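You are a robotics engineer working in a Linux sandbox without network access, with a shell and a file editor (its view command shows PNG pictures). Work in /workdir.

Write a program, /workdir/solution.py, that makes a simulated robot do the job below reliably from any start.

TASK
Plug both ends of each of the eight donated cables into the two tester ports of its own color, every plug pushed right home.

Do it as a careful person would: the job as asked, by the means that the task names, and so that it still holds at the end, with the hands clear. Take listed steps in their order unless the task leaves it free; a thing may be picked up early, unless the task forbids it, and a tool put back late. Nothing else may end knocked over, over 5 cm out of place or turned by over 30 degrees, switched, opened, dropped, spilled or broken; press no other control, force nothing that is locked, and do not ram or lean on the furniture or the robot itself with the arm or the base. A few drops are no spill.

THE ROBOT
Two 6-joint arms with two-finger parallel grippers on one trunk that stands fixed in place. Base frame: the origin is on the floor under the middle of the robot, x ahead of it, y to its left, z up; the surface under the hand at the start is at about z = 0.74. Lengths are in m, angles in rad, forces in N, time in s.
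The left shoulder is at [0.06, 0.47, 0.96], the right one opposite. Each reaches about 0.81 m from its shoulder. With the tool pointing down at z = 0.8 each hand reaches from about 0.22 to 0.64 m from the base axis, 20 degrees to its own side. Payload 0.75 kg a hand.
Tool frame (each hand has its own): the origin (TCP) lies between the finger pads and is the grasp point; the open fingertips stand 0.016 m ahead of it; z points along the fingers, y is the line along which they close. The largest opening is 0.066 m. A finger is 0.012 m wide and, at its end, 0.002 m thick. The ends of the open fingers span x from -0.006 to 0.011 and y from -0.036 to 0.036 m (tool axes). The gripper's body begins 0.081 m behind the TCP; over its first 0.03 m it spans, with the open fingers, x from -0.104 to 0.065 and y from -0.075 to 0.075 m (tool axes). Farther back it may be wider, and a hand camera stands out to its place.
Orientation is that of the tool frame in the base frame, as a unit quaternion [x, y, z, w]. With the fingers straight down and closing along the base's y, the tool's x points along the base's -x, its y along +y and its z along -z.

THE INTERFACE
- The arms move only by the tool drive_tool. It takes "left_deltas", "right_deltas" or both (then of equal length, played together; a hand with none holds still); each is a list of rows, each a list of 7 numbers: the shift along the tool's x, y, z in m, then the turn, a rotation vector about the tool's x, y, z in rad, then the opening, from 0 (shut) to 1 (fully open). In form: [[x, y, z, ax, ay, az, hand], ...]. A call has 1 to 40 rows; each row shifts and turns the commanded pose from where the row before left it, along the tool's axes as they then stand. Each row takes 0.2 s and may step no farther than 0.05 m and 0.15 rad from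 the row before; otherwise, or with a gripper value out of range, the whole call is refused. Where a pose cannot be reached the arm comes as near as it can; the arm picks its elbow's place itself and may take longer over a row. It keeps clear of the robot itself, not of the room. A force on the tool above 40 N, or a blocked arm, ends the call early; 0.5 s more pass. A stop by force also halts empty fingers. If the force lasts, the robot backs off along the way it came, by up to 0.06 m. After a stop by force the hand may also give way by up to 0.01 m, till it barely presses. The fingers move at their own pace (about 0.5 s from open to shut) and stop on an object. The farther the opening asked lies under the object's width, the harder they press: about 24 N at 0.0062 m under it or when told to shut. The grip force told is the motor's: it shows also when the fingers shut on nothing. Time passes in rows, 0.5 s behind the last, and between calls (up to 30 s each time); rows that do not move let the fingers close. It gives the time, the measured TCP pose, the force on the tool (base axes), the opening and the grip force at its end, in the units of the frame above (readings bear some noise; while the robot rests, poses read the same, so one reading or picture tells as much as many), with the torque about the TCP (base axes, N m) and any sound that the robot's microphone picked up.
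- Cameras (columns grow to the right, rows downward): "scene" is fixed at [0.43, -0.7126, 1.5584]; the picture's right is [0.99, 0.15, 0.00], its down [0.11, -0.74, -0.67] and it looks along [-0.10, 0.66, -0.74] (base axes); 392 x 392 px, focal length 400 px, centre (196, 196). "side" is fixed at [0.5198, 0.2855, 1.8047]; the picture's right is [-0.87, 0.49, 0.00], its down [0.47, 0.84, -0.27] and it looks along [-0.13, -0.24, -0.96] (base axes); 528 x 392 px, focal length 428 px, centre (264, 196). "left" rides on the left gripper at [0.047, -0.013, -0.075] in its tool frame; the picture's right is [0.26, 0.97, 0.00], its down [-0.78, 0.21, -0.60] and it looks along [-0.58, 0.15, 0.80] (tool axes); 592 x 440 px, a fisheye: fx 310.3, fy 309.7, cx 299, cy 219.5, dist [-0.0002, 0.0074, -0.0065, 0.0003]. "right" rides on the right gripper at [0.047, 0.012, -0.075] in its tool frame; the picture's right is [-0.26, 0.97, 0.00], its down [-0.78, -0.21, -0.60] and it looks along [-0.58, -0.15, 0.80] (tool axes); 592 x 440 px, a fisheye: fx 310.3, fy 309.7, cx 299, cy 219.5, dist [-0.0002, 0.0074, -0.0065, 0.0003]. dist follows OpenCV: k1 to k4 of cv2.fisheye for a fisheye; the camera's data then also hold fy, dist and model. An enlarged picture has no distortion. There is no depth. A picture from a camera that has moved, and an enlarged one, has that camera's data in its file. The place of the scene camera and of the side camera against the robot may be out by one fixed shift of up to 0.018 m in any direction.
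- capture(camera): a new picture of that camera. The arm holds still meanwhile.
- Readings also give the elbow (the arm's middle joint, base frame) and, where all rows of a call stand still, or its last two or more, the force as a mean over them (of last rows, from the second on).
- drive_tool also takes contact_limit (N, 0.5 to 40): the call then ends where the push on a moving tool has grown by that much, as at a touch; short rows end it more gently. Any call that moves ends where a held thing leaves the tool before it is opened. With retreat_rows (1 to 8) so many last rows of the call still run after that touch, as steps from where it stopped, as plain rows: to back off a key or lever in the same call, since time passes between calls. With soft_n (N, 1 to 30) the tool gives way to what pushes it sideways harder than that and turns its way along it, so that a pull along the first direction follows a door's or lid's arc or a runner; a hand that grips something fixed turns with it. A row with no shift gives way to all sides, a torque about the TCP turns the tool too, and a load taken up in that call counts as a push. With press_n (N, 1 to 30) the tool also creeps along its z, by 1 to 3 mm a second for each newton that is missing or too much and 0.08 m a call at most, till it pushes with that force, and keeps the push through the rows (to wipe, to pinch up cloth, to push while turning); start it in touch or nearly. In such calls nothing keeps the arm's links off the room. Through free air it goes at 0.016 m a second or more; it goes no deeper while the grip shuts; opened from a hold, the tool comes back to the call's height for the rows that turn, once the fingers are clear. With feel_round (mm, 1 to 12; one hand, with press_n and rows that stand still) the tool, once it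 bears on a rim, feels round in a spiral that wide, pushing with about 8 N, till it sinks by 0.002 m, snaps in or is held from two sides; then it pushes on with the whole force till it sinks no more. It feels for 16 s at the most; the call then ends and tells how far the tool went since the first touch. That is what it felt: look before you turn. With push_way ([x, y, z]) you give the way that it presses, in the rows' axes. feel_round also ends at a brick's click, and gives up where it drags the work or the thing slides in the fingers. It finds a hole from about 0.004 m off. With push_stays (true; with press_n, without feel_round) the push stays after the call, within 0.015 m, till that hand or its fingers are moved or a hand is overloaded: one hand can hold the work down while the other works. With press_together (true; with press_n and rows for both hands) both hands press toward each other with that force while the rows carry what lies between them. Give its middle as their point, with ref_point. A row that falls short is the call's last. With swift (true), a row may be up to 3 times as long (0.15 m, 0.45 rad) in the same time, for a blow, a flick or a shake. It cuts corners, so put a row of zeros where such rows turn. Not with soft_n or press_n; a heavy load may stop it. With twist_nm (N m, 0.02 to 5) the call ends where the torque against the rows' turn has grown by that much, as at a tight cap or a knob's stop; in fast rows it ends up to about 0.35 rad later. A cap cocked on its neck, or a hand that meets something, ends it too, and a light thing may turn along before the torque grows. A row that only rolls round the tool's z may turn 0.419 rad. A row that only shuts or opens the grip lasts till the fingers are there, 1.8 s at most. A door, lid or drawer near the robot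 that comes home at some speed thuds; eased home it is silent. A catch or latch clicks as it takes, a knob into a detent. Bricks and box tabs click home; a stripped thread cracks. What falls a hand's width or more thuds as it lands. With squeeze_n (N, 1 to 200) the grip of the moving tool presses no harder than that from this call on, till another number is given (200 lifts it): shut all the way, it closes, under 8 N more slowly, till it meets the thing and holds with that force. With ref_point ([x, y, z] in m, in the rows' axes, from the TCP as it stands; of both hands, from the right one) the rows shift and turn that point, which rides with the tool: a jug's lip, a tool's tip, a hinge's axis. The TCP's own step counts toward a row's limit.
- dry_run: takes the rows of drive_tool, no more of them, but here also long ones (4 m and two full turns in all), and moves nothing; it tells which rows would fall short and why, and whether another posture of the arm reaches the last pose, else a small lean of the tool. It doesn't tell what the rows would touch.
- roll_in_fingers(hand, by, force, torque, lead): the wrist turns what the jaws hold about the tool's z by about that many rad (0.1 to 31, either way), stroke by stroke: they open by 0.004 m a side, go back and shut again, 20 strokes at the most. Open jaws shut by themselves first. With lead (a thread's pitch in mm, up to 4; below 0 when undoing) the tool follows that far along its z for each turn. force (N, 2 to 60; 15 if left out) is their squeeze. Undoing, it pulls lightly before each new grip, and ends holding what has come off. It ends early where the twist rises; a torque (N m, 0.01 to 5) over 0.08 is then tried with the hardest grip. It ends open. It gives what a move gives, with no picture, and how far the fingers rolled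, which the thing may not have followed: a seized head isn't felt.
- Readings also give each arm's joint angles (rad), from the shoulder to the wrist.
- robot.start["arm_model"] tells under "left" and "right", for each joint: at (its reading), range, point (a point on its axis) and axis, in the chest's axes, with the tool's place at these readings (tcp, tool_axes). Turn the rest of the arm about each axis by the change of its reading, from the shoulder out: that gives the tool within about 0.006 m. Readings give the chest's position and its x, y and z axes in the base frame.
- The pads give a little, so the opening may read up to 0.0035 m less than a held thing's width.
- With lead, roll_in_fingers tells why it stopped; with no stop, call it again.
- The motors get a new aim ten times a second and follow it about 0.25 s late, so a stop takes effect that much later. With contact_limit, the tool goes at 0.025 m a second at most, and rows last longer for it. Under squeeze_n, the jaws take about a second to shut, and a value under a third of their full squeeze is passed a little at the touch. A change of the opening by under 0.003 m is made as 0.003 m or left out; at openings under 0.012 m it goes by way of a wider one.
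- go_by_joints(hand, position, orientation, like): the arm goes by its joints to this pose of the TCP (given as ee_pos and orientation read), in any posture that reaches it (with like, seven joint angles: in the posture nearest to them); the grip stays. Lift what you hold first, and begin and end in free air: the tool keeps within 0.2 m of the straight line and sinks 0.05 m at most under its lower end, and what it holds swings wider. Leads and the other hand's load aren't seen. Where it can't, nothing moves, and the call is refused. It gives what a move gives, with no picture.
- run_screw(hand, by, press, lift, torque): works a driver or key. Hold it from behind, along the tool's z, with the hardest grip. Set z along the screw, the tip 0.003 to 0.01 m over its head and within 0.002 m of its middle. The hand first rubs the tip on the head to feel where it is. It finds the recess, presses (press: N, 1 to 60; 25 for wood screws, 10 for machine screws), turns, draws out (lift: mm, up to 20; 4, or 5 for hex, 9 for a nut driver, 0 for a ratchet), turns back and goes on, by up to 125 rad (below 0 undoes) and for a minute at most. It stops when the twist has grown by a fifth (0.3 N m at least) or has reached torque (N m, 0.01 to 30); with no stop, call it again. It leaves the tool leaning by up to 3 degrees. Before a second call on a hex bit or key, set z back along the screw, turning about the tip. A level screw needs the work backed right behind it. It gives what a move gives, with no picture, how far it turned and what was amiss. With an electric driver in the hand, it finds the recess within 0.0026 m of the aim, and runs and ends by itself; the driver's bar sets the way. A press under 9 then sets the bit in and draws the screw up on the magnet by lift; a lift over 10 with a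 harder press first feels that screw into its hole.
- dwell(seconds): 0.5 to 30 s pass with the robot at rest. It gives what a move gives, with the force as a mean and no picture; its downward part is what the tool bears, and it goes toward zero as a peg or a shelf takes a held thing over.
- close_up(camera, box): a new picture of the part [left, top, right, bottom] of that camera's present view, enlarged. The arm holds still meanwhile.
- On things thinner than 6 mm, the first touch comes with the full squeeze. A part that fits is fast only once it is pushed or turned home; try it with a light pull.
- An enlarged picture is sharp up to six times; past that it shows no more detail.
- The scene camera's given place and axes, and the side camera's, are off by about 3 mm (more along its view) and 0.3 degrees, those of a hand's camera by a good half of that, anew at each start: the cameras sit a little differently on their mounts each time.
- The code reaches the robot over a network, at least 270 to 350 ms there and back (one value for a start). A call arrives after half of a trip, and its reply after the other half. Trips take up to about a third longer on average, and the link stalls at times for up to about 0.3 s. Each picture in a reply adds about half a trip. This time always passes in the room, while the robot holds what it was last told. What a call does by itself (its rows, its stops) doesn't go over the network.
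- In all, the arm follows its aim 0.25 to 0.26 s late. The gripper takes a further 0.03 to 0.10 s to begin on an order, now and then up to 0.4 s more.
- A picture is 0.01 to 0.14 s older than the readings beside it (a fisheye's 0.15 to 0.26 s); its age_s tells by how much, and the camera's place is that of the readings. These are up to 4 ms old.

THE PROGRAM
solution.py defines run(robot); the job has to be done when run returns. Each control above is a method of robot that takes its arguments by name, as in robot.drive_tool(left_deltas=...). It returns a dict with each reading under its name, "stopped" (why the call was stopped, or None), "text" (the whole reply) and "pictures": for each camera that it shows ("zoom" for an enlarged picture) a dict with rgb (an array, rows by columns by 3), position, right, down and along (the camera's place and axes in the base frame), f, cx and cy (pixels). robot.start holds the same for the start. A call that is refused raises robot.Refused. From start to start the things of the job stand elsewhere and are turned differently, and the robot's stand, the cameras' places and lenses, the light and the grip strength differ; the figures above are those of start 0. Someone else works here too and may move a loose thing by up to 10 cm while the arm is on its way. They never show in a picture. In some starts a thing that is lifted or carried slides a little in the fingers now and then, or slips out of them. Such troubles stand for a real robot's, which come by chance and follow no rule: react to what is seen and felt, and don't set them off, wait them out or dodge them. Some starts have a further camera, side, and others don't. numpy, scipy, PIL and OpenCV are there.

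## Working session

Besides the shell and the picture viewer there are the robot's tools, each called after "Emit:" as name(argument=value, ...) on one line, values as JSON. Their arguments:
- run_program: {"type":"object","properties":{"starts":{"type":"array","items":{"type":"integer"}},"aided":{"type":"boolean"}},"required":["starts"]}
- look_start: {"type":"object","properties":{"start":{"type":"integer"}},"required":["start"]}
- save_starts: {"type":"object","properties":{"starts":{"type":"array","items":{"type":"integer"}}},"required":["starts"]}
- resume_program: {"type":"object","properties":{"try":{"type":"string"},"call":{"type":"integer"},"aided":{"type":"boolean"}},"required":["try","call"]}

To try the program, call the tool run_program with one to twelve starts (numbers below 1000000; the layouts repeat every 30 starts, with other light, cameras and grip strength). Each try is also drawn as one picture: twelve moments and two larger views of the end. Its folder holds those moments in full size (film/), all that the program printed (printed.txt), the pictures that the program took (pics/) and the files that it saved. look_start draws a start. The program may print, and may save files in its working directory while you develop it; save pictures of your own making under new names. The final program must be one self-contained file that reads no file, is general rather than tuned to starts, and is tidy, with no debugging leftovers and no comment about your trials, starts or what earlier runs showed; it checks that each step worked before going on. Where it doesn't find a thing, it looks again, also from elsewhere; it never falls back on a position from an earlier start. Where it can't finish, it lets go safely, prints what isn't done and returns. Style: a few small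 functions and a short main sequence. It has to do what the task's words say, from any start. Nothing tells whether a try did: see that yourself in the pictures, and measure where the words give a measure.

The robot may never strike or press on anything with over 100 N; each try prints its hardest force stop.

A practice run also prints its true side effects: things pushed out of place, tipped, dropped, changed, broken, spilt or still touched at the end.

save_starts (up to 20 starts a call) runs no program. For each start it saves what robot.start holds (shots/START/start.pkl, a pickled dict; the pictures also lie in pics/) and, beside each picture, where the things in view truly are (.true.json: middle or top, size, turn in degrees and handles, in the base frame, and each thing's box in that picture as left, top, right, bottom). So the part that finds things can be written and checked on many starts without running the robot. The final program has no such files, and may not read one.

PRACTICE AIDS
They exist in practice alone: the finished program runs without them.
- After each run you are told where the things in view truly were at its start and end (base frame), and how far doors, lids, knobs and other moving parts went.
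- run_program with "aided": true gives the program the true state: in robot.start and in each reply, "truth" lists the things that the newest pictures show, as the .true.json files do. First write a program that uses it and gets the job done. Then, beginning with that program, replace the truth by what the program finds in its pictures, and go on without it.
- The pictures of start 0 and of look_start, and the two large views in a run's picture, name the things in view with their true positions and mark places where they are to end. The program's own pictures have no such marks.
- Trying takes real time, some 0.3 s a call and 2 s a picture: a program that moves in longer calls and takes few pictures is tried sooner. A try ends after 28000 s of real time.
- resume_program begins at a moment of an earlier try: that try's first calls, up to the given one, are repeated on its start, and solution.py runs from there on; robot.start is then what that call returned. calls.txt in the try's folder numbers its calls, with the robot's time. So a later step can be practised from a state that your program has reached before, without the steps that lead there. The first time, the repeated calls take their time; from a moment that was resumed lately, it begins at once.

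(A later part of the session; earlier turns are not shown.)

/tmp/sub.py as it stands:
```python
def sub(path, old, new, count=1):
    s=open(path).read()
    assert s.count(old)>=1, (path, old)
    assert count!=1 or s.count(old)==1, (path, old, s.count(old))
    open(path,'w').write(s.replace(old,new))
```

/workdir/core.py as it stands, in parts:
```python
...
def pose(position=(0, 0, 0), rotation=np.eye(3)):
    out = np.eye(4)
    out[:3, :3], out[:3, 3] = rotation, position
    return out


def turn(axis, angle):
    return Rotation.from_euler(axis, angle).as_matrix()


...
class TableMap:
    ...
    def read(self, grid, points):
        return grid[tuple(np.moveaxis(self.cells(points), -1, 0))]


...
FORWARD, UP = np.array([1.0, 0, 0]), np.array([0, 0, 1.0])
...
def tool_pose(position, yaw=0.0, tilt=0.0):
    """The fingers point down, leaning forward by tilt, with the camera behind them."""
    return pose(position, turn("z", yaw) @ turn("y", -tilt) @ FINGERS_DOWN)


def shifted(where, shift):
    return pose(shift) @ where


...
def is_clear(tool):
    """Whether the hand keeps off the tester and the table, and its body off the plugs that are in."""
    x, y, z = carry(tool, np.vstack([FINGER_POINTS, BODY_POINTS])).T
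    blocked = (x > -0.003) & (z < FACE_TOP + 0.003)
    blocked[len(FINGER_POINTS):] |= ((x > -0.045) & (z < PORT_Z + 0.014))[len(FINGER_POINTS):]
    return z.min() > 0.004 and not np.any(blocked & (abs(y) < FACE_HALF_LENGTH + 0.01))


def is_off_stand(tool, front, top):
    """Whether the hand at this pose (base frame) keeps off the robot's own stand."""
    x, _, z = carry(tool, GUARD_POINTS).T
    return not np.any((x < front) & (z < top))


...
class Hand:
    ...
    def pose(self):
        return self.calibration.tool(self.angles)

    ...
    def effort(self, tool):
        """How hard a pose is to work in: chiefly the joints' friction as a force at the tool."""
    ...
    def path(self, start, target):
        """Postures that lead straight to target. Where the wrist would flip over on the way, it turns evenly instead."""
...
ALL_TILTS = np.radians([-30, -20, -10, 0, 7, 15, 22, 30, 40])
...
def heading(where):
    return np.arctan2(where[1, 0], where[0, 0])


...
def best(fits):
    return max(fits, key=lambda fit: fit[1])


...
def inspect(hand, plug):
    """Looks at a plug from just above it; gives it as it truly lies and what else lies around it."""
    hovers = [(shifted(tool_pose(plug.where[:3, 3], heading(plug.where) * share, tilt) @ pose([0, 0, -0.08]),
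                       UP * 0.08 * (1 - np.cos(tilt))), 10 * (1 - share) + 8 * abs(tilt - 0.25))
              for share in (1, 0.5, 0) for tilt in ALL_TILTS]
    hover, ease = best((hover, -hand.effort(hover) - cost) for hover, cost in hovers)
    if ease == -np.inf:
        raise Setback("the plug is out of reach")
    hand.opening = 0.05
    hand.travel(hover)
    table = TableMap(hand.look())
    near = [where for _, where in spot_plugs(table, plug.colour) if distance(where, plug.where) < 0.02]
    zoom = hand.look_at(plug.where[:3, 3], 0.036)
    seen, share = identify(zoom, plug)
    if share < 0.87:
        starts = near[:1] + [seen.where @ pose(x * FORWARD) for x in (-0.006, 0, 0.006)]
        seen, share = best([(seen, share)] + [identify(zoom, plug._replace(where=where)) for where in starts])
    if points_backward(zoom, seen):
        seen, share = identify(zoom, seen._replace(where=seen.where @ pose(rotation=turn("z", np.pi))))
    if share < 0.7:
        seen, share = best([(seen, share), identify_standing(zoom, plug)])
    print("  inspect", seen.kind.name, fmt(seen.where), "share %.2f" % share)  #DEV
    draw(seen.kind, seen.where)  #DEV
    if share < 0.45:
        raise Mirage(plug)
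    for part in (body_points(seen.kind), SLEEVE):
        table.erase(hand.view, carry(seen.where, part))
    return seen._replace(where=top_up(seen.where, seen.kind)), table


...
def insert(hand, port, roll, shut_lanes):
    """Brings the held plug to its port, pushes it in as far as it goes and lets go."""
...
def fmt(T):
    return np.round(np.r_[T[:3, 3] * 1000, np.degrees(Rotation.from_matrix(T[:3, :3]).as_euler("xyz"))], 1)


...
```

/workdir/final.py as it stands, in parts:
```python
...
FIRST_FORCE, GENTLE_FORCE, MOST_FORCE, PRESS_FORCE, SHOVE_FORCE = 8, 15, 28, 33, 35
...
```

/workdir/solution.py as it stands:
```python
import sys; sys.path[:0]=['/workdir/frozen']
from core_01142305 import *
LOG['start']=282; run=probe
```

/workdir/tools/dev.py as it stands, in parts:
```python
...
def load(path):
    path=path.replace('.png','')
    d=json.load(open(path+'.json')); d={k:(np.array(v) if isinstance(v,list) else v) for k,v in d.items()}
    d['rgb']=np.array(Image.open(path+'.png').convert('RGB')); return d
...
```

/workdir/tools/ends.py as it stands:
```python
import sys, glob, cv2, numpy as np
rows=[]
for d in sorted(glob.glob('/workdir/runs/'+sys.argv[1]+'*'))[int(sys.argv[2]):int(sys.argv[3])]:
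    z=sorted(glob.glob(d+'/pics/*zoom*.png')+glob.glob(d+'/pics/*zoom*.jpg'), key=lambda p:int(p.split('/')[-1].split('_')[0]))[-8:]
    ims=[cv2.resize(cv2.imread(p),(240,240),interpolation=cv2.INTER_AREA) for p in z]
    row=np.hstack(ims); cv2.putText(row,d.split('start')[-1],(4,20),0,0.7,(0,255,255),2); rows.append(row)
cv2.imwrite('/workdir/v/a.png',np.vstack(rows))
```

View /workdir/v/a.png

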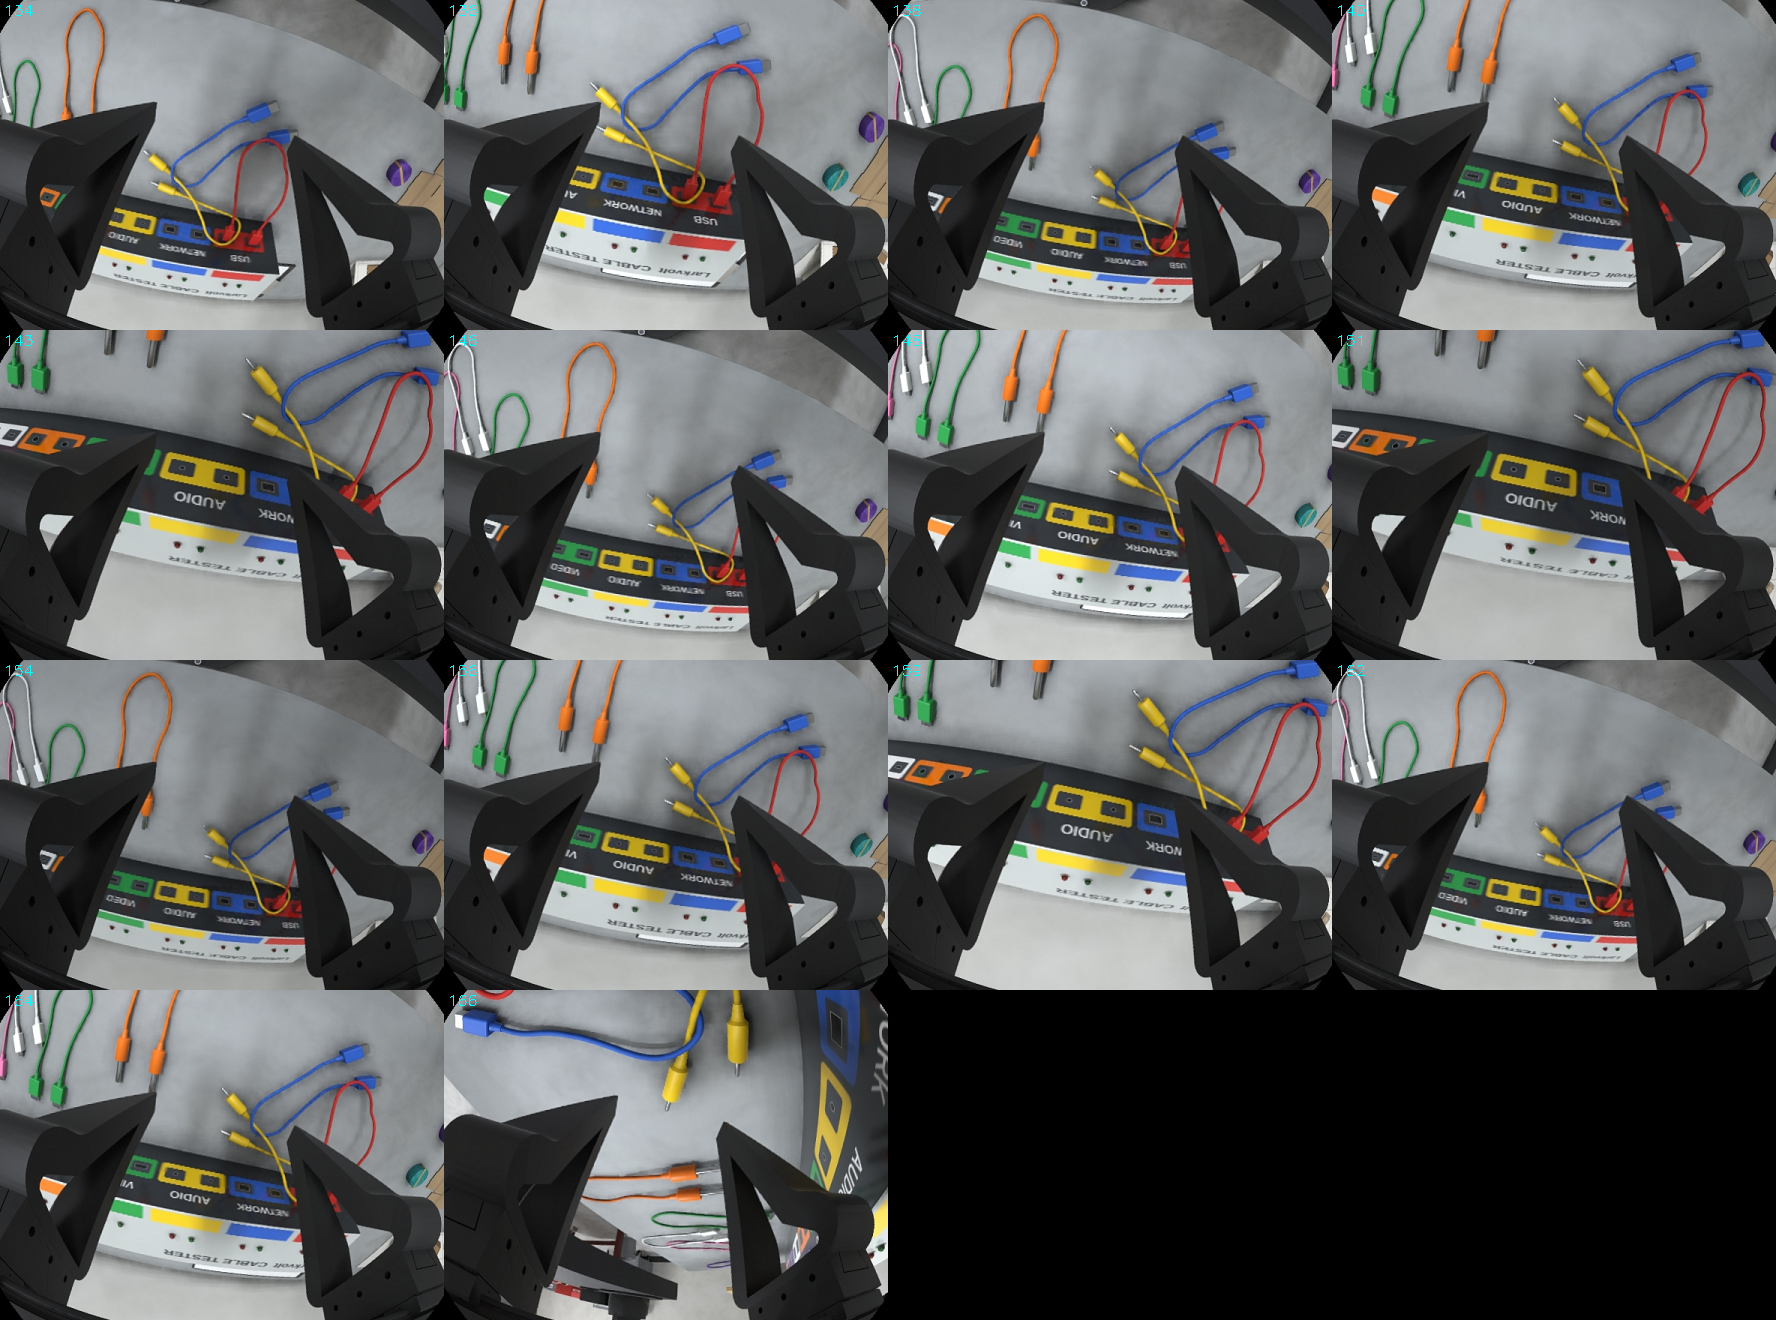

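```bash
cd /workdir && cat > /tmp/e11.py <<'EOF'
import sys; sys.path.insert(0,'/tmp')
from sub import sub
sub('src/d_hand.py', '''def is_off_stand(tool, front, top):''', '''def is_clear_open(tool):
    """The same with the fingers wide open."""
    return all(is_clear(tool @ pose([0, y, 0])) for y in (-0.03, 0.03))


def is_off_stand(tool, front, top):''')
sub('src/f_act.py', "best((hover, -hand.effort(hover) - cost) for hover, cost in hovers)", "best((hover, 50 * is_clear_open(hover) - hand.effort(hover) - cost) for hover, cost in hovers)")
EOF
python3 /tmp/e11.py && bash tools/build.sh && cat > /tmp/t31.py <<'EOF'
import sys, zlib, io, pickle; sys.path[:0]=['/workdir']
import core; from core import *
class U(pickle.Unpickler):
    def find_class(self, module, name):
        return super().find_class('core' if module.startswith("core") else module, name)
bench = U(io.BytesIO(zlib.decompress(open('/workdir/runs/036_start215/state_136.z', "rb").read()))).load()
hand=bench.hands[0]
for x,y,yaw in ((-42,183,-105),(-42,183,-60),(-30,183,0),(-25,160,-30),(-60,183,-105),(-90,165,-125),(-120,100,0),(-200,100,10),(-20,100,90)):
    where=pose([x/1000,y/1000,0.006],turn('z',np.radians(yaw)))
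    hovers = [(shifted(tool_pose(where[:3, 3], heading(where) * share, tilt) @ pose([0, 0, -0.08]), UP * 0.08 * (1 - np.cos(tilt))), 10 * (1 - share) + 8 * abs(tilt - 0.25)) for share in (1, 0.5, 0) for tilt in ALL_TILTS]
    old=best((h,-hand.effort(h)-c) for h,c in hovers); new=best((h,50*is_clear_open(h)-hand.effort(h)-c) for h,c in hovers)
    print(x,y,yaw,'old',fmt(old[0]),is_clear_open(old[0]),'new',fmt(new[0]),is_clear_open(new[0]))
EOF
python3 /tmp/t31.py && bash tools/final.sh go && cmp final.py solution.py && echo installed
```

```text
-42 183 -105 old [-36.6 203.   86.  180.   15.   75. ] False new [-54.6 199.4  86.  180.   15.  127.5] True
-42 183 -60 old [-52.4 200.9  86.  180.   15.  120. ] False new [-57. 209.  86. 180.  22. 120.] True
-30 183 0 old [-60. 183.  86. 180.  22. 180.] True new [-60. 183.  86. 180.  22. 180.] True
-25 160 -30 old [ -51.  175.   86. -180.   22.  150.] True new [ -51.  175.   86. -180.   22.  150.] True
-60 183 -105 old [-54.6 203.   86.  180.   15.   75. ] True new [-54.6 203.   86.  180.   15.   75. ] True
-90 165 -125 old [-78.1 182.   86.  180.   15.   55. ] True new [-78.1 182.   86.  180.   15.   55. ] True
-120 100 0 old [-140.7  100.    86.   180.    15.   180. ] True new [-140.7  100.    86.   180.    15.   180. ] True
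-200 100 10 old [-220.4   96.4   86.  -180.    15.  -170. ] True new [-220.4   96.4   86.  -180.    15.  -170. ] True
-20 100 90 old [-71.4 100.   86.  180.   40.  180. ] True new [-71.4 100.   86.  180.   40.  180. ] True
1628 final.py
installed
```

```bash
cd /workdir && cmp final.py solution.py && wc -l solution.py && grep -c "is_clear_open\|GENTLE_FORCE" solution.py && grep -n "frozen\|open(\"\|pickle\|LOG" solution.py; ls runs | tail -3
```

```text
1628 solution.py
4
039_start289
040_start289
041_start282
```

Emit:
run_program(starts=[275,291,292,293,294,295,296,297,298,299,300,301])

```text
start 275: the program ran to its end; ended at 1498 s after 929 calls; force stops 0; side effects: none; picture: runs/042_start275/film.png
truly, at the start (base frame, m): red cable middle [0.398, 0.251, 0.75]; red plug middle [0.497, 0.227, 0.745], turned -115.0 degrees; red plug middle [0.472, 0.189, 0.745], turned -115.0 degrees; blue cable middle [0.326, 0.213, 0.744]; blue plug middle [0.387, 0.291, 0.747], turned -51.0 degrees; blue plug middle [0.418, 0.259, 0.747], turned -53.0 degrees; yellow cable middle [0.36, 0.154, 0.744]; yellow plug middle [0.459, 0.131, 0.746], turned -112.0 degrees; yellow plug middle [0.438, 0.099, 0.746], turned -111.0 degrees; green cable middle [0.393, -0.094, 0.743]; green plug middle [0.49, -0.1, 0.746], turned -106.0 degrees; green plug middle [0.483, -0.145, 0.746], turned -106.0 degrees; orange cable middle [0.323, 0.026, 0.743]; orange plug middle [0.433, 0.042, 0.747], turned -93.0 degrees; orange plug middle [0.425, -0.002, 0.747], turned -93.0 degrees; white cable middle [0.319, -0.174, 0.744]
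truly, at the end (base frame, m): red cable middle [0.435, 0.295, 0.78]; red plug middle [0.53, 0.317, 0.792], turned -90.0 degrees; red plug middle [0.529, 0.272, 0.792], turned -90.0 degrees; blue cable middle [0.446, 0.179, 0.769]; blue plug middle [0.532, 0.227, 0.792], turned -90.0 degrees; blue plug middle [0.532, 0.182, 0.792], turned -90.0 degrees; yellow cable middle [0.442, 0.124, 0.779]; yellow plug middle [0.532, 0.137, 0.792], turned 90.0 degrees; yellow plug middle [0.533, 0.092, 0.792], turned 88.0 degrees; green cable middle [0.436, 0.027, 0.772]; green plug middle [0.53, 0.047, 0.792], turned -90.0 degrees; green plug middle [0.53, 0.002, 0.792], turned -90.0 degrees; orange cable middle [0.44, -0.073, 0.768]; orange plug middle [0.541, -0.043, 0.792], turned -90.0 degrees; orange plug middle [0.541, -0.088, 0.792], turned -90.0 degrees; white cable middle [0.438, -0.153, 0.774]

start 291: the program ran to its end; ended at 1545 s after 940 calls; force stops 0; side effects: none; picture: runs/042_start291/film.png
truly, at the start (base frame, m): red cable middle [0.358, 0.288, 0.743]; red plug middle [0.46, 0.269, 0.745], turned -112.0 degrees; red plug middle [0.436, 0.23, 0.745], turned -112.0 degrees; blue cable middle [0.362, 0.396, 0.743]; blue plug middle [0.46, 0.4, 0.747], turned -101.0 degrees; blue plug middle [0.458, 0.355, 0.747], turned -101.0 degrees; yellow cable middle [0.385, 0.179, 0.743]; yellow plug middle [0.486, 0.191, 0.746], turned -92.0 degrees; yellow plug middle [0.477, 0.16, 0.746], turned -89.0 degrees; green cable middle [0.372, -0.016, 0.743]; green plug middle [0.466, 0.011, 0.746], turned -88.0 degrees; green plug middle [0.474, -0.034, 0.746], turned -88.0 degrees; orange cable middle [0.355, 0.117, 0.743]; orange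 plug middle [0.462, 0.097, 0.747], turned -113.0 degrees; orange plug middle [0.446, 0.062, 0.747], turned -110.0 degrees; white cable middle [0.374, -0.132, 0.743]
truly, at the end (base frame, m): red cable middle [0.435, 0.342, 0.769]; red plug middle [0.529, 0.367, 0.792], turned -90.0 degrees; red plug middle [0.529, 0.323, 0.792], turned -90.0 degrees; blue cable middle [0.437, 0.259, 0.772]; blue plug middle [0.531, 0.278, 0.792], turned -90.0 degrees; blue plug middle [0.532, 0.233, 0.792], turned -90.0 degrees; yellow cable middle [0.438, 0.165, 0.775]; yellow plug middle [0.533, 0.188, 0.792], turned -90.0 degrees; yellow plug middle [0.533, 0.143, 0.792], turned -90.0 degrees; green cable middle [0.435, 0.079, 0.773]; green plug middle [0.529, 0.098, 0.792], turned -92.0 degrees; green plug middle [0.53, 0.053, 0.792], turned -90.0 degrees; orange cable middle [0.439, -0.027, 0.772]; orange plug middle [0.541, 0.008, 0.792], turned -91.0 degrees; orange plug middle [0.541, -0.037, 0.792], turned -90.0 degrees; white cable middle [0.439, -0.102, 0.772]

start 292: the program ran to its end; ended at 1735 s after 1070 calls; force stops 0; side effects: none; picture: runs/042_start292/film.png
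truly, at the start (base frame, m): red cable middle [0.255, 0.153, 0.743]; red plug middle [0.351, 0.191, 0.745], turned -80.0 degrees; red plug middle [0.352, 0.146, 0.745], turned -80.0 degrees; blue cable middle [0.33, 0.227, 0.743]; blue plug middle [0.424, 0.242, 0.747], turned -89.0 degrees; blue plug middle [0.431, 0.198, 0.747], turned -89.0 degrees; yellow cable middle [0.278, 0.072, 0.743]; yellow plug middle [0.374, 0.105, 0.746], turned -84.0 degrees; yellow plug middle [0.373, 0.059, 0.746], turned -84.0 degrees; green cable middle [0.262, -0.124, 0.744]; green plug middle [0.358, -0.089, 0.746], turned -82.0 degrees; green plug middle [0.362, -0.139, 0.746], turned -81.0 degrees; orange cable middle [0.311, -0.024, 0.743]; orange plug middle [0.418, 0.007, 0.747], turned -85.0 degrees; orange plug middle [0.416, -0.038, 0.747], turned -85.0 degrees; white cable middle [0.268, -0.173, 0.744]
truly, at the end (base frame, m): red cable middle [0.385, 0.242, 0.77]; red plug middle [0.48, 0.267, 0.792], turned -90.0 degrees; red plug middle [0.479, 0.222, 0.792], turned -90.0 degrees; blue cable middle [0.388, 0.167, 0.774]; blue plug middle [0.482, 0.178, 0.792], turned -91.0 degrees; blue plug middle [0.482, 0.132, 0.792], turned -90.0 degrees; yellow cable middle [0.388, 0.064, 0.776]; yellow plug middle [0.483, 0.088, 0.792], turned -90.0 degrees; yellow plug middle [0.483, 0.043, 0.792], turned -91.0 degrees; green cable middle [0.41, -0.068, 0.769]; green plug middle [0.48, -0.002, 0.792], turned -91.0 degrees; green plug middle [0.48, -0.047, 0.791], turned -90.0 degrees; orange cable middle [0.389, -0.126, 0.77]; orange plug middle [0.491, -0.092, 0.792], turned -90.0 degrees; orange plug middle [0.491, -0.138, 0.792], turned -90.0 degrees; white cable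 middle [0.404, -0.168, 0.772]

start 293: the program ran to its end; ended at 1554 s after 951 calls; force stops 0; side effects: none; picture: runs/042_start293/film.png
truly, at the start (base frame, m): red cable middle [0.307, 0.235, 0.743]; red plug middle [0.411, 0.228, 0.745], turned -107.0 degrees; red plug middle [0.391, 0.187, 0.745], turned -107.0 degrees; blue cable middle [0.305, 0.374, 0.743]; blue plug middle [0.401, 0.356, 0.747], turned -113.0 degrees; blue plug middle [0.389, 0.313, 0.747], turned -113.0 degrees; yellow cable middle [0.276, 0.148, 0.743]; yellow plug middle [0.378, 0.141, 0.746], turned -106.0 degrees; yellow plug middle [0.359, 0.099, 0.746], turned -106.0 degrees; green cable middle [0.269, -0.047, 0.743]; green plug middle [0.365, -0.027, 0.746], turned -92.0 degrees; green plug middle [0.37, -0.072, 0.746], turned -92.0 degrees; orange cable middle [0.334, 0.011, 0.743]; orange plug middle [0.438, 0.05, 0.747], turned -81.0 degrees; orange plug middle [0.439, 0.005, 0.747], turned -81.0 degrees; white cable middle [0.291, -0.18, 0.743]
truly, at the end (base frame, m): red cable middle [0.409, 0.261, 0.796]; red plug middle [0.48, 0.317, 0.792], turned -90.0 degrees; red plug middle [0.479, 0.272, 0.791], turned -90.0 degrees; blue cable middle [0.388, 0.21, 0.771]; blue plug middle [0.482, 0.228, 0.792], turned -91.0 degrees; blue plug middle [0.482, 0.182, 0.792], turned -90.0 degrees; yellow cable middle [0.388, 0.113, 0.775]; yellow plug middle [0.483, 0.138, 0.792], turned -90.0 degrees; yellow plug middle [0.483, 0.093, 0.792], turned -90.0 degrees; green cable middle [0.385, 0.026, 0.772]; green plug middle [0.48, 0.047, 0.792], turned -90.0 degrees; green plug middle [0.48, 0.002, 0.792], turned -90.0 degrees; orange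 cable middle [0.39, -0.075, 0.768]; orange plug middle [0.491, -0.043, 0.792], turned -90.0 degrees; orange plug middle [0.491, -0.088, 0.792], turned -90.0 degrees; white cable middle [0.389, -0.153, 0.772]

start 294: the program ran to its end; ended at 1525 s after 947 calls; force stops 0; side effects: none; picture: runs/042_start294/film.png
truly, at the start (base frame, m): red cable middle [0.259, 0.16, 0.743]; red plug middle [0.362, 0.154, 0.745], turned -105.0 degrees; red plug middle [0.343, 0.112, 0.745], turned -105.0 degrees; blue cable middle [0.346, 0.229, 0.743]; blue plug middle [0.442, 0.244, 0.747], turned -94.0 degrees; blue plug middle [0.445, 0.198, 0.747], turned -94.0 degrees; yellow cable middle [0.348, 0.079, 0.743]; yellow plug middle [0.449, 0.098, 0.746], turned -94.0 degrees; yellow plug middle [0.439, 0.054, 0.746], turned -94.0 degrees; green cable middle [0.349, -0.141, 0.745]; green plug middle [0.429, -0.086, 0.746], turned -71.0 degrees; green plug middle [0.452, -0.126, 0.746], turned -70.0 degrees; orange cable middle [0.308, -0.038, 0.743]; orange plug middle [0.412, 0.003, 0.747], turned -80.0 degrees; orange plug middle [0.414, -0.042, 0.747], turned -80.0 degrees; white cable middle [0.329, -0.194, 0.743]
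truly, at the end (base frame, m): red cable middle [0.385, 0.239, 0.772]; red plug middle [0.48, 0.267, 0.792], turned -90.0 degrees; red plug middle [0.479, 0.222, 0.792], turned -90.0 degrees; blue cable middle [0.389, 0.152, 0.768]; blue plug middle [0.482, 0.178, 0.792], turned -90.0 degrees; blue plug middle [0.482, 0.132, 0.792], turned -90.0 degrees; yellow cable middle [0.389, 0.059, 0.775]; yellow plug middle [0.483, 0.088, 0.792], turned -90.0 degrees; yellow plug middle [0.483, 0.043, 0.792], turned -91.0 degrees; green cable middle [0.385, -0.023, 0.772]; green plug middle [0.48, -0.002, 0.792], turned -91.0 degrees; green plug middle [0.48, -0.048, 0.792], turned -90.0 degrees; orange cable middle [0.39, -0.126, 0.768]; orange plug middle [0.49, -0.093, 0.792], turned -89.0 degrees; orange plug middle [0.491, -0.138, 0.792], turned -90.0 degrees; white cable middle [0.389, -0.203, 0.773]

start 295: the program ran to its end; ended at 1384 s after 895 calls; force stops 0; side effects: none; picture: runs/042_start295/film.png
truly, at the start (base frame, m): red cable middle [0.305, 0.218, 0.743]; red plug middle [0.408, 0.23, 0.745], turned -95.0 degrees; red plug middle [0.397, 0.186, 0.745], turned -95.0 degrees; blue cable middle [0.333, 0.323, 0.743]; blue plug middle [0.425, 0.355, 0.747], turned -85.0 degrees; blue plug middle [0.436, 0.31, 0.747], turned -85.0 degrees; yellow cable middle [0.352, 0.108, 0.743]; yellow plug middle [0.446, 0.146, 0.746], turned -81.0 degrees; yellow plug middle [0.448, 0.1, 0.746], turned -81.0 degrees; green cable middle [0.308, -0.056, 0.743]; green plug middle [0.404, -0.039, 0.746], turned -94.0 degrees; green plug middle [0.407, -0.085, 0.746], turned -94.0 degrees; orange cable middle [0.319, 0.045, 0.743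]; orange plug middle [0.43, 0.057, 0.747], turned -95.0 degrees; orange plug middle [0.42, 0.012, 0.747], turned -95.0 degrees; white cable middle [0.283, -0.16, 0.743]
truly, at the end (base frame, m): red cable middle [0.385, 0.293, 0.77]; red plug middle [0.48, 0.317, 0.792], turned -90.0 degrees; red plug middle [0.478, 0.272, 0.792], turned -90.0 degrees; blue cable middle [0.388, 0.203, 0.769]; blue plug middle [0.481, 0.228, 0.792], turned -91.0 degrees; blue plug middle [0.482, 0.182, 0.792], turned -90.0 degrees; yellow cable middle [0.389, 0.113, 0.774]; yellow plug middle [0.483, 0.138, 0.792], turned -90.0 degrees; yellow plug middle [0.483, 0.093, 0.792], turned -90.0 degrees; green cable middle [0.385, 0.028, 0.773]; green plug middle [0.48, 0.047, 0.792], turned -90.0 degrees; green plug middle [0.48, 0.003, 0.792], turned -91.0 degrees; orange cable middle [0.39, -0.074, 0.768]; orange plug middle [0.49, -0.042, 0.792], turned -90.0 degrees; orange plug middle [0.491, -0.088, 0.792], turned -90.0 degrees; white cable middle [0.388, -0.152, 0.773]

start 296: the program ran to its end; ended at 1549 s after 948 calls; force stops 1, the hardest at 40 N; side effects: none; picture: runs/042_start296/film.png
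truly, at the start (base frame, m): red cable middle [0.404, 0.231, 0.743]; red plug middle [0.494, 0.282, 0.745], turned -73.0 degrees; red plug middle [0.501, 0.237, 0.745], turned -73.0 degrees; blue cable middle [0.378, 0.392, 0.743]; blue plug middle [0.474, 0.413, 0.747], turned -91.0 degrees; blue plug middle [0.479, 0.368, 0.747], turned -91.0 degrees; yellow cable middle [0.354, 0.162, 0.743]; yellow plug middle [0.454, 0.183, 0.746], turned -90.0 degrees; yellow plug middle [0.448, 0.138, 0.746], turned -90.0 degrees; green cable middle [0.335, -0.051, 0.744]; green plug middle [0.408, 0.012, 0.746], turned -63.0 degrees; green plug middle [0.437, -0.024, 0.746], turned -64.0 degrees; orange cable middle [0.371, 0.092, 0.743]; orange plug middle [0.482, 0.106, 0.747], turned -94.0 degrees; orange plug middle [0.473, 0.061, 0.747], turned -94.0 degrees; white cable middle [0.326, -0.085, 0.744]
truly, at the end (base frame, m): red cable middle [0.435, 0.342, 0.771]; red plug middle [0.53, 0.367, 0.792], turned -90.0 degrees; red plug middle [0.528, 0.322, 0.792], turned -90.0 degrees; blue cable middle [0.438, 0.252, 0.768]; blue plug middle [0.532, 0.277, 0.792], turned -90.0 degrees; blue plug middle [0.532, 0.232, 0.792], turned -90.0 degrees; yellow cable middle [0.438, 0.164, 0.776]; yellow plug middle [0.533, 0.188, 0.792], turned -90.0 degrees; yellow plug middle [0.532, 0.142, 0.792], turned -90.0 degrees; green cable middle [0.437, 0.083, 0.768]; green plug middle [0.53, 0.098, 0.792], turned -90.0 degrees; green plug middle [0.53, 0.053, 0.791], turned -90.0 degrees; orange cable middle [0.439, -0.028, 0.773]; orange plug middle [0.541, 0.008, 0.792], turned -91.0 degrees; orange plug middle [0.541, -0.038, 0.792], turned -90.0 degrees; white cable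 middle [0.438, -0.095, 0.772]

start 297: the program ran to its end; ended at 1679 s after 1020 calls; force stops 0; side effects: none; picture: runs/042_start297/film.png
truly, at the start (base frame, m): red cable middle [0.252, 0.085, 0.743]; red plug middle [0.322, 0.161, 0.745], turned -55.0 degrees; red plug middle [0.342, 0.12, 0.745], turned -55.0 degrees; blue cable middle [0.274, 0.282, 0.743]; blue plug middle [0.371, 0.269, 0.747], turned -111.0 degrees; blue plug middle [0.361, 0.225, 0.747], turned -111.0 degrees; yellow cable middle [0.326, 0.104, 0.745]; yellow plug middle [0.423, 0.125, 0.746], turned -89.0 degrees; yellow plug middle [0.418, 0.079, 0.746], turned -89.0 degrees; green cable middle [0.338, -0.125, 0.743]; green plug middle [0.431, -0.094, 0.746], turned -86.0 degrees; green plug middle [0.44, -0.139, 0.746], turned -86.0 degrees; orange cable middle [0.324, -0.017, 0.743]; orange plug middle [0.435, -0.009, 0.747], turned -97.0 degrees; orange plug middle [0.423, -0.053, 0.747], turned -97.0 degrees; white cable middle [0.263, -0.193, 0.744]
truly, at the end (base frame, m): red cable middle [0.407, 0.202, 0.772]; red plug middle [0.48, 0.267, 0.792], turned -90.0 degrees; red plug middle [0.479, 0.223, 0.792], turned -91.0 degrees; blue cable middle [0.387, 0.15, 0.773]; blue plug middle [0.481, 0.178, 0.792], turned -90.0 degrees; blue plug middle [0.482, 0.133, 0.792], turned -90.0 degrees; yellow cable middle [0.403, 0.096, 0.775]; yellow plug middle [0.483, 0.088, 0.792], turned -91.0 degrees; yellow plug middle [0.483, 0.043, 0.792], turned -90.0 degrees; green cable middle [0.385, -0.023, 0.773]; green plug middle [0.48, -0.003, 0.792], turned -90.0 degrees; green plug middle [0.48, -0.048, 0.792], turned -89.0 degrees; orange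 cable middle [0.39, -0.127, 0.768]; orange plug middle [0.49, -0.092, 0.792], turned -90.0 degrees; orange plug middle [0.491, -0.138, 0.792], turned -90.0 degrees; white cable middle [0.388, -0.204, 0.776]

start 298: the program ran to its end; ended at 1370 s after 875 calls; force stops 0; side effects: none; picture: runs/042_start298/film.png
truly, at the start (base frame, m): red cable middle [0.304, 0.165, 0.743]; red plug middle [0.406, 0.184, 0.745], turned -92.0 degrees; red plug middle [0.397, 0.14, 0.745], turned -92.0 degrees; blue cable middle [0.339, 0.253, 0.743]; blue plug middle [0.436, 0.265, 0.747], turned -97.0 degrees; blue plug middle [0.437, 0.219, 0.747], turned -97.0 degrees; yellow cable middle [0.298, 0.029, 0.743]; yellow plug middle [0.377, 0.091, 0.746], turned -68.0 degrees; yellow plug middle [0.394, 0.048, 0.746], turned -64.0 degrees; green cable middle [0.329, -0.114, 0.743]; green plug middle [0.424, -0.087, 0.746], turned -88.0 degrees; green plug middle [0.431, -0.132, 0.746], turned -88.0 degrees; orange cable middle [0.273, 0.0, 0.745]; orange plug middle [0.383, 0.006, 0.747], turned -98.0 degrees; orange plug middle [0.374, -0.039, 0.747], turned -102.0 degrees; white cable middle [0.357, -0.204, 0.743]
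truly, at the end (base frame, m): red cable middle [0.385, 0.243, 0.77]; red plug middle [0.48, 0.268, 0.792], turned -90.0 degrees; red plug middle [0.479, 0.222, 0.791], turned -90.0 degrees; blue cable middle [0.388, 0.152, 0.769]; blue plug middle [0.482, 0.177, 0.792], turned -90.0 degrees; blue plug middle [0.481, 0.132, 0.792], turned -90.0 degrees; yellow cable middle [0.388, 0.064, 0.776]; yellow plug middle [0.483, 0.088, 0.792], turned -90.0 degrees; yellow plug middle [0.483, 0.043, 0.792], turned -90.0 degrees; green cable middle [0.385, -0.022, 0.772]; green plug middle [0.48, -0.002, 0.792], turned -91.0 degrees; green plug middle [0.48, -0.047, 0.792], turned -90.0 degrees; orange cable middle [0.391, -0.127, 0.768]; orange plug middle [0.491, -0.092, 0.792], turned -90.0 degrees; orange plug middle [0.491, -0.137, 0.792], turned -90.0 degrees; white cable middle [0.388, -0.203, 0.78]

start 299: the program ran to its end; ended at 1925 s after 1170 calls; force stops 0; side effects: none; picture: runs/042_start299/film.png
truly, at the start (base frame, m): red cable middle [0.314, 0.248, 0.743]; red plug middle [0.414, 0.216, 0.745], turned -120.0 degrees; red plug middle [0.382, 0.182, 0.745], turned -119.0 degrees; blue cable middle [0.271, 0.292, 0.745]; blue plug middle [0.366, 0.314, 0.747], turned -90.0 degrees; blue plug middle [0.373, 0.269, 0.747], turned -89.0 degrees; yellow cable middle [0.316, 0.124, 0.743]; yellow plug middle [0.418, 0.13, 0.746], turned -99.0 degrees; yellow plug middle [0.405, 0.087, 0.746], turned -99.0 degrees; green cable middle [0.353, -0.085, 0.743]; green plug middle [0.447, -0.089, 0.746], turned -99.0 degrees; green plug middle [0.446, -0.135, 0.746], turned -99.0 degrees; orange cable middle [0.326, 0.013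, 0.743]; orange plug middle [0.432, 0.046, 0.747], turned -84.0 degrees; orange plug middle [0.431, 0.0, 0.747], turned -84.0 degrees; white cable middle [0.258, -0.138, 0.743]
truly, at the end (base frame, m): red cable middle [0.386, 0.292, 0.769]; red plug middle [0.48, 0.317, 0.792], turned -90.0 degrees; red plug middle [0.479, 0.272, 0.791], turned -90.0 degrees; blue cable middle [0.389, 0.202, 0.768]; blue plug middle [0.482, 0.227, 0.792], turned -90.0 degrees; blue plug middle [0.482, 0.182, 0.792], turned -90.0 degrees; yellow cable middle [0.388, 0.114, 0.775]; yellow plug middle [0.483, 0.138, 0.792], turned -90.0 degrees; yellow plug middle [0.483, 0.092, 0.792], turned -89.0 degrees; green cable middle [0.388, 0.039, 0.769]; green plug middle [0.48, 0.048, 0.792], turned -91.0 degrees; green plug middle [0.48, 0.002, 0.792], turned -90.0 degrees; orange cable middle [0.39, -0.075, 0.768]; orange plug middle [0.491, -0.042, 0.792], turned -91.0 degrees; orange plug middle [0.491, -0.088, 0.792], turned -90.0 degrees; white cable middle [0.389, -0.155, 0.773]

start 300: the program ran to its end; ended at 1603 s after 958 calls; force stops 0; side effects: none; picture: runs/042_start300/film.png
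truly, at the start (base frame, m): red cable middle [0.286, 0.201, 0.743]; red plug middle [0.386, 0.23, 0.745], turned -86.0 degrees; red plug middle [0.382, 0.185, 0.745], turned -86.0 degrees; blue cable middle [0.327, 0.289, 0.743]; blue plug middle [0.396, 0.358, 0.747], turned -58.0 degrees; blue plug middle [0.425, 0.323, 0.747], turned -58.0 degrees; yellow cable middle [0.35, 0.147, 0.743]; yellow plug middle [0.447, 0.177, 0.746], turned -85.0 degrees; yellow plug middle [0.445, 0.132, 0.746], turned -85.0 degrees; green cable middle [0.306, -0.05, 0.743]; green plug middle [0.4, -0.024, 0.746], turned -88.0 degrees; green plug middle [0.408, -0.069, 0.746], turned -88.0 degrees; orange cable middle [0.302, 0.032, 0.743]; orange plug middle [0.41, 0.059, 0.747], turned -87.0 degrees; orange plug middle [0.406, 0.013, 0.747], turned -87.0 degrees; white cable middle [0.296, -0.175, 0.743]
truly, at the end (base frame, m): red cable middle [0.385, 0.293, 0.771]; red plug middle [0.48, 0.318, 0.792], turned -90.0 degrees; red plug middle [0.479, 0.273, 0.792], turned -90.0 degrees; blue cable middle [0.389, 0.201, 0.768]; blue plug middle [0.482, 0.228, 0.791], turned -90.0 degrees; blue plug middle [0.482, 0.183, 0.792], turned -90.0 degrees; yellow cable middle [0.388, 0.112, 0.775]; yellow plug middle [0.483, 0.138, 0.792], turned -90.0 degrees; yellow plug middle [0.483, 0.093, 0.792], turned -90.0 degrees; green cable middle [0.385, 0.028, 0.772]; green plug middle [0.48, 0.048, 0.792], turned -90.0 degrees; green plug middle [0.48, 0.003, 0.792], turned -90.0 degrees; orange cable middle [0.39, -0.076, 0.769]; orange plug middle [0.49, -0.043, 0.792], turned -89.0 degrees; orange plug middle [0.491, -0.087, 0.792], turned -90.0 degrees; white cable middle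 [0.388, -0.152, 0.774]

start 301: the program ran to its end; ended at 1622 s after 973 calls; force stops 0; side effects: none; picture: runs/042_start301/film.png
truly, at the start (base frame, m): red cable middle [0.306, 0.306, 0.743]; red plug middle [0.401, 0.263, 0.745], turned -129.0 degrees; red plug middle [0.366, 0.231, 0.745], turned -125.0 degrees; blue cable middle [0.29, 0.316, 0.746]; blue plug middle [0.357, 0.388, 0.747], turned -57.0 degrees; blue plug middle [0.388, 0.353, 0.747], turned -57.0 degrees; yellow cable middle [0.341, 0.173, 0.743]; yellow plug middle [0.439, 0.204, 0.746], turned -85.0 degrees; yellow plug middle [0.437, 0.158, 0.746], turned -85.0 degrees; green cable middle [0.351, -0.038, 0.743]; green plug middle [0.443, -0.039, 0.746], turned -94.0 degrees; green plug middle [0.445, -0.085, 0.746], turned -94.0 degrees; orange cable middle [0.298, 0.098, 0.743]; orange plug middle [0.41, 0.106, 0.747], turned -97.0 degrees; orange plug middle [0.398, 0.063, 0.747], turned -97.0 degrees; white cable middle [0.282, -0.088, 0.743]
truly, at the end (base frame, m): red cable middle [0.385, 0.342, 0.769]; red plug middle [0.48, 0.368, 0.791], turned -90.0 degrees; red plug middle [0.479, 0.322, 0.791], turned -90.0 degrees; blue cable middle [0.388, 0.252, 0.768]; blue plug middle [0.482, 0.278, 0.792], turned -90.0 degrees; blue plug middle [0.482, 0.233, 0.792], turned -90.0 degrees; yellow cable middle [0.388, 0.165, 0.775]; yellow plug middle [0.483, 0.188, 0.792], turned -90.0 degrees; yellow plug middle [0.482, 0.143, 0.792], turned -90.0 degrees; green cable middle [0.389, 0.096, 0.773]; green plug middle [0.48, 0.098, 0.792], turned -90.0 degrees; green plug middle [0.479, 0.053, 0.792], turned -91.0 degrees; orange cable middle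 [0.389, -0.027, 0.771]; orange plug middle [0.49, 0.008, 0.792], turned -90.0 degrees; orange plug middle [0.491, -0.037, 0.792], turned -90.0 degrees; white cable middle [0.389, -0.102, 0.775]
```

```bash
cd /workdir && for d in runs/042_*; do echo -n "${d##*_}: "; grep -vc '^ *$' $d/printed.txt; done; python3 tools/ends.py 042 0 6 && cp v/a.png v/ends_042a.png && python3 tools/ends.py 042 6 12 && cp v/a.png v/ends_042b.png
```

```text
start275: 0
start291: 0
start292: 0
start293: 0
start294: 0
start295: 0
start296: 0
start297: 0
start298: 0
start299: 0
start300: 0
start301: 0
```

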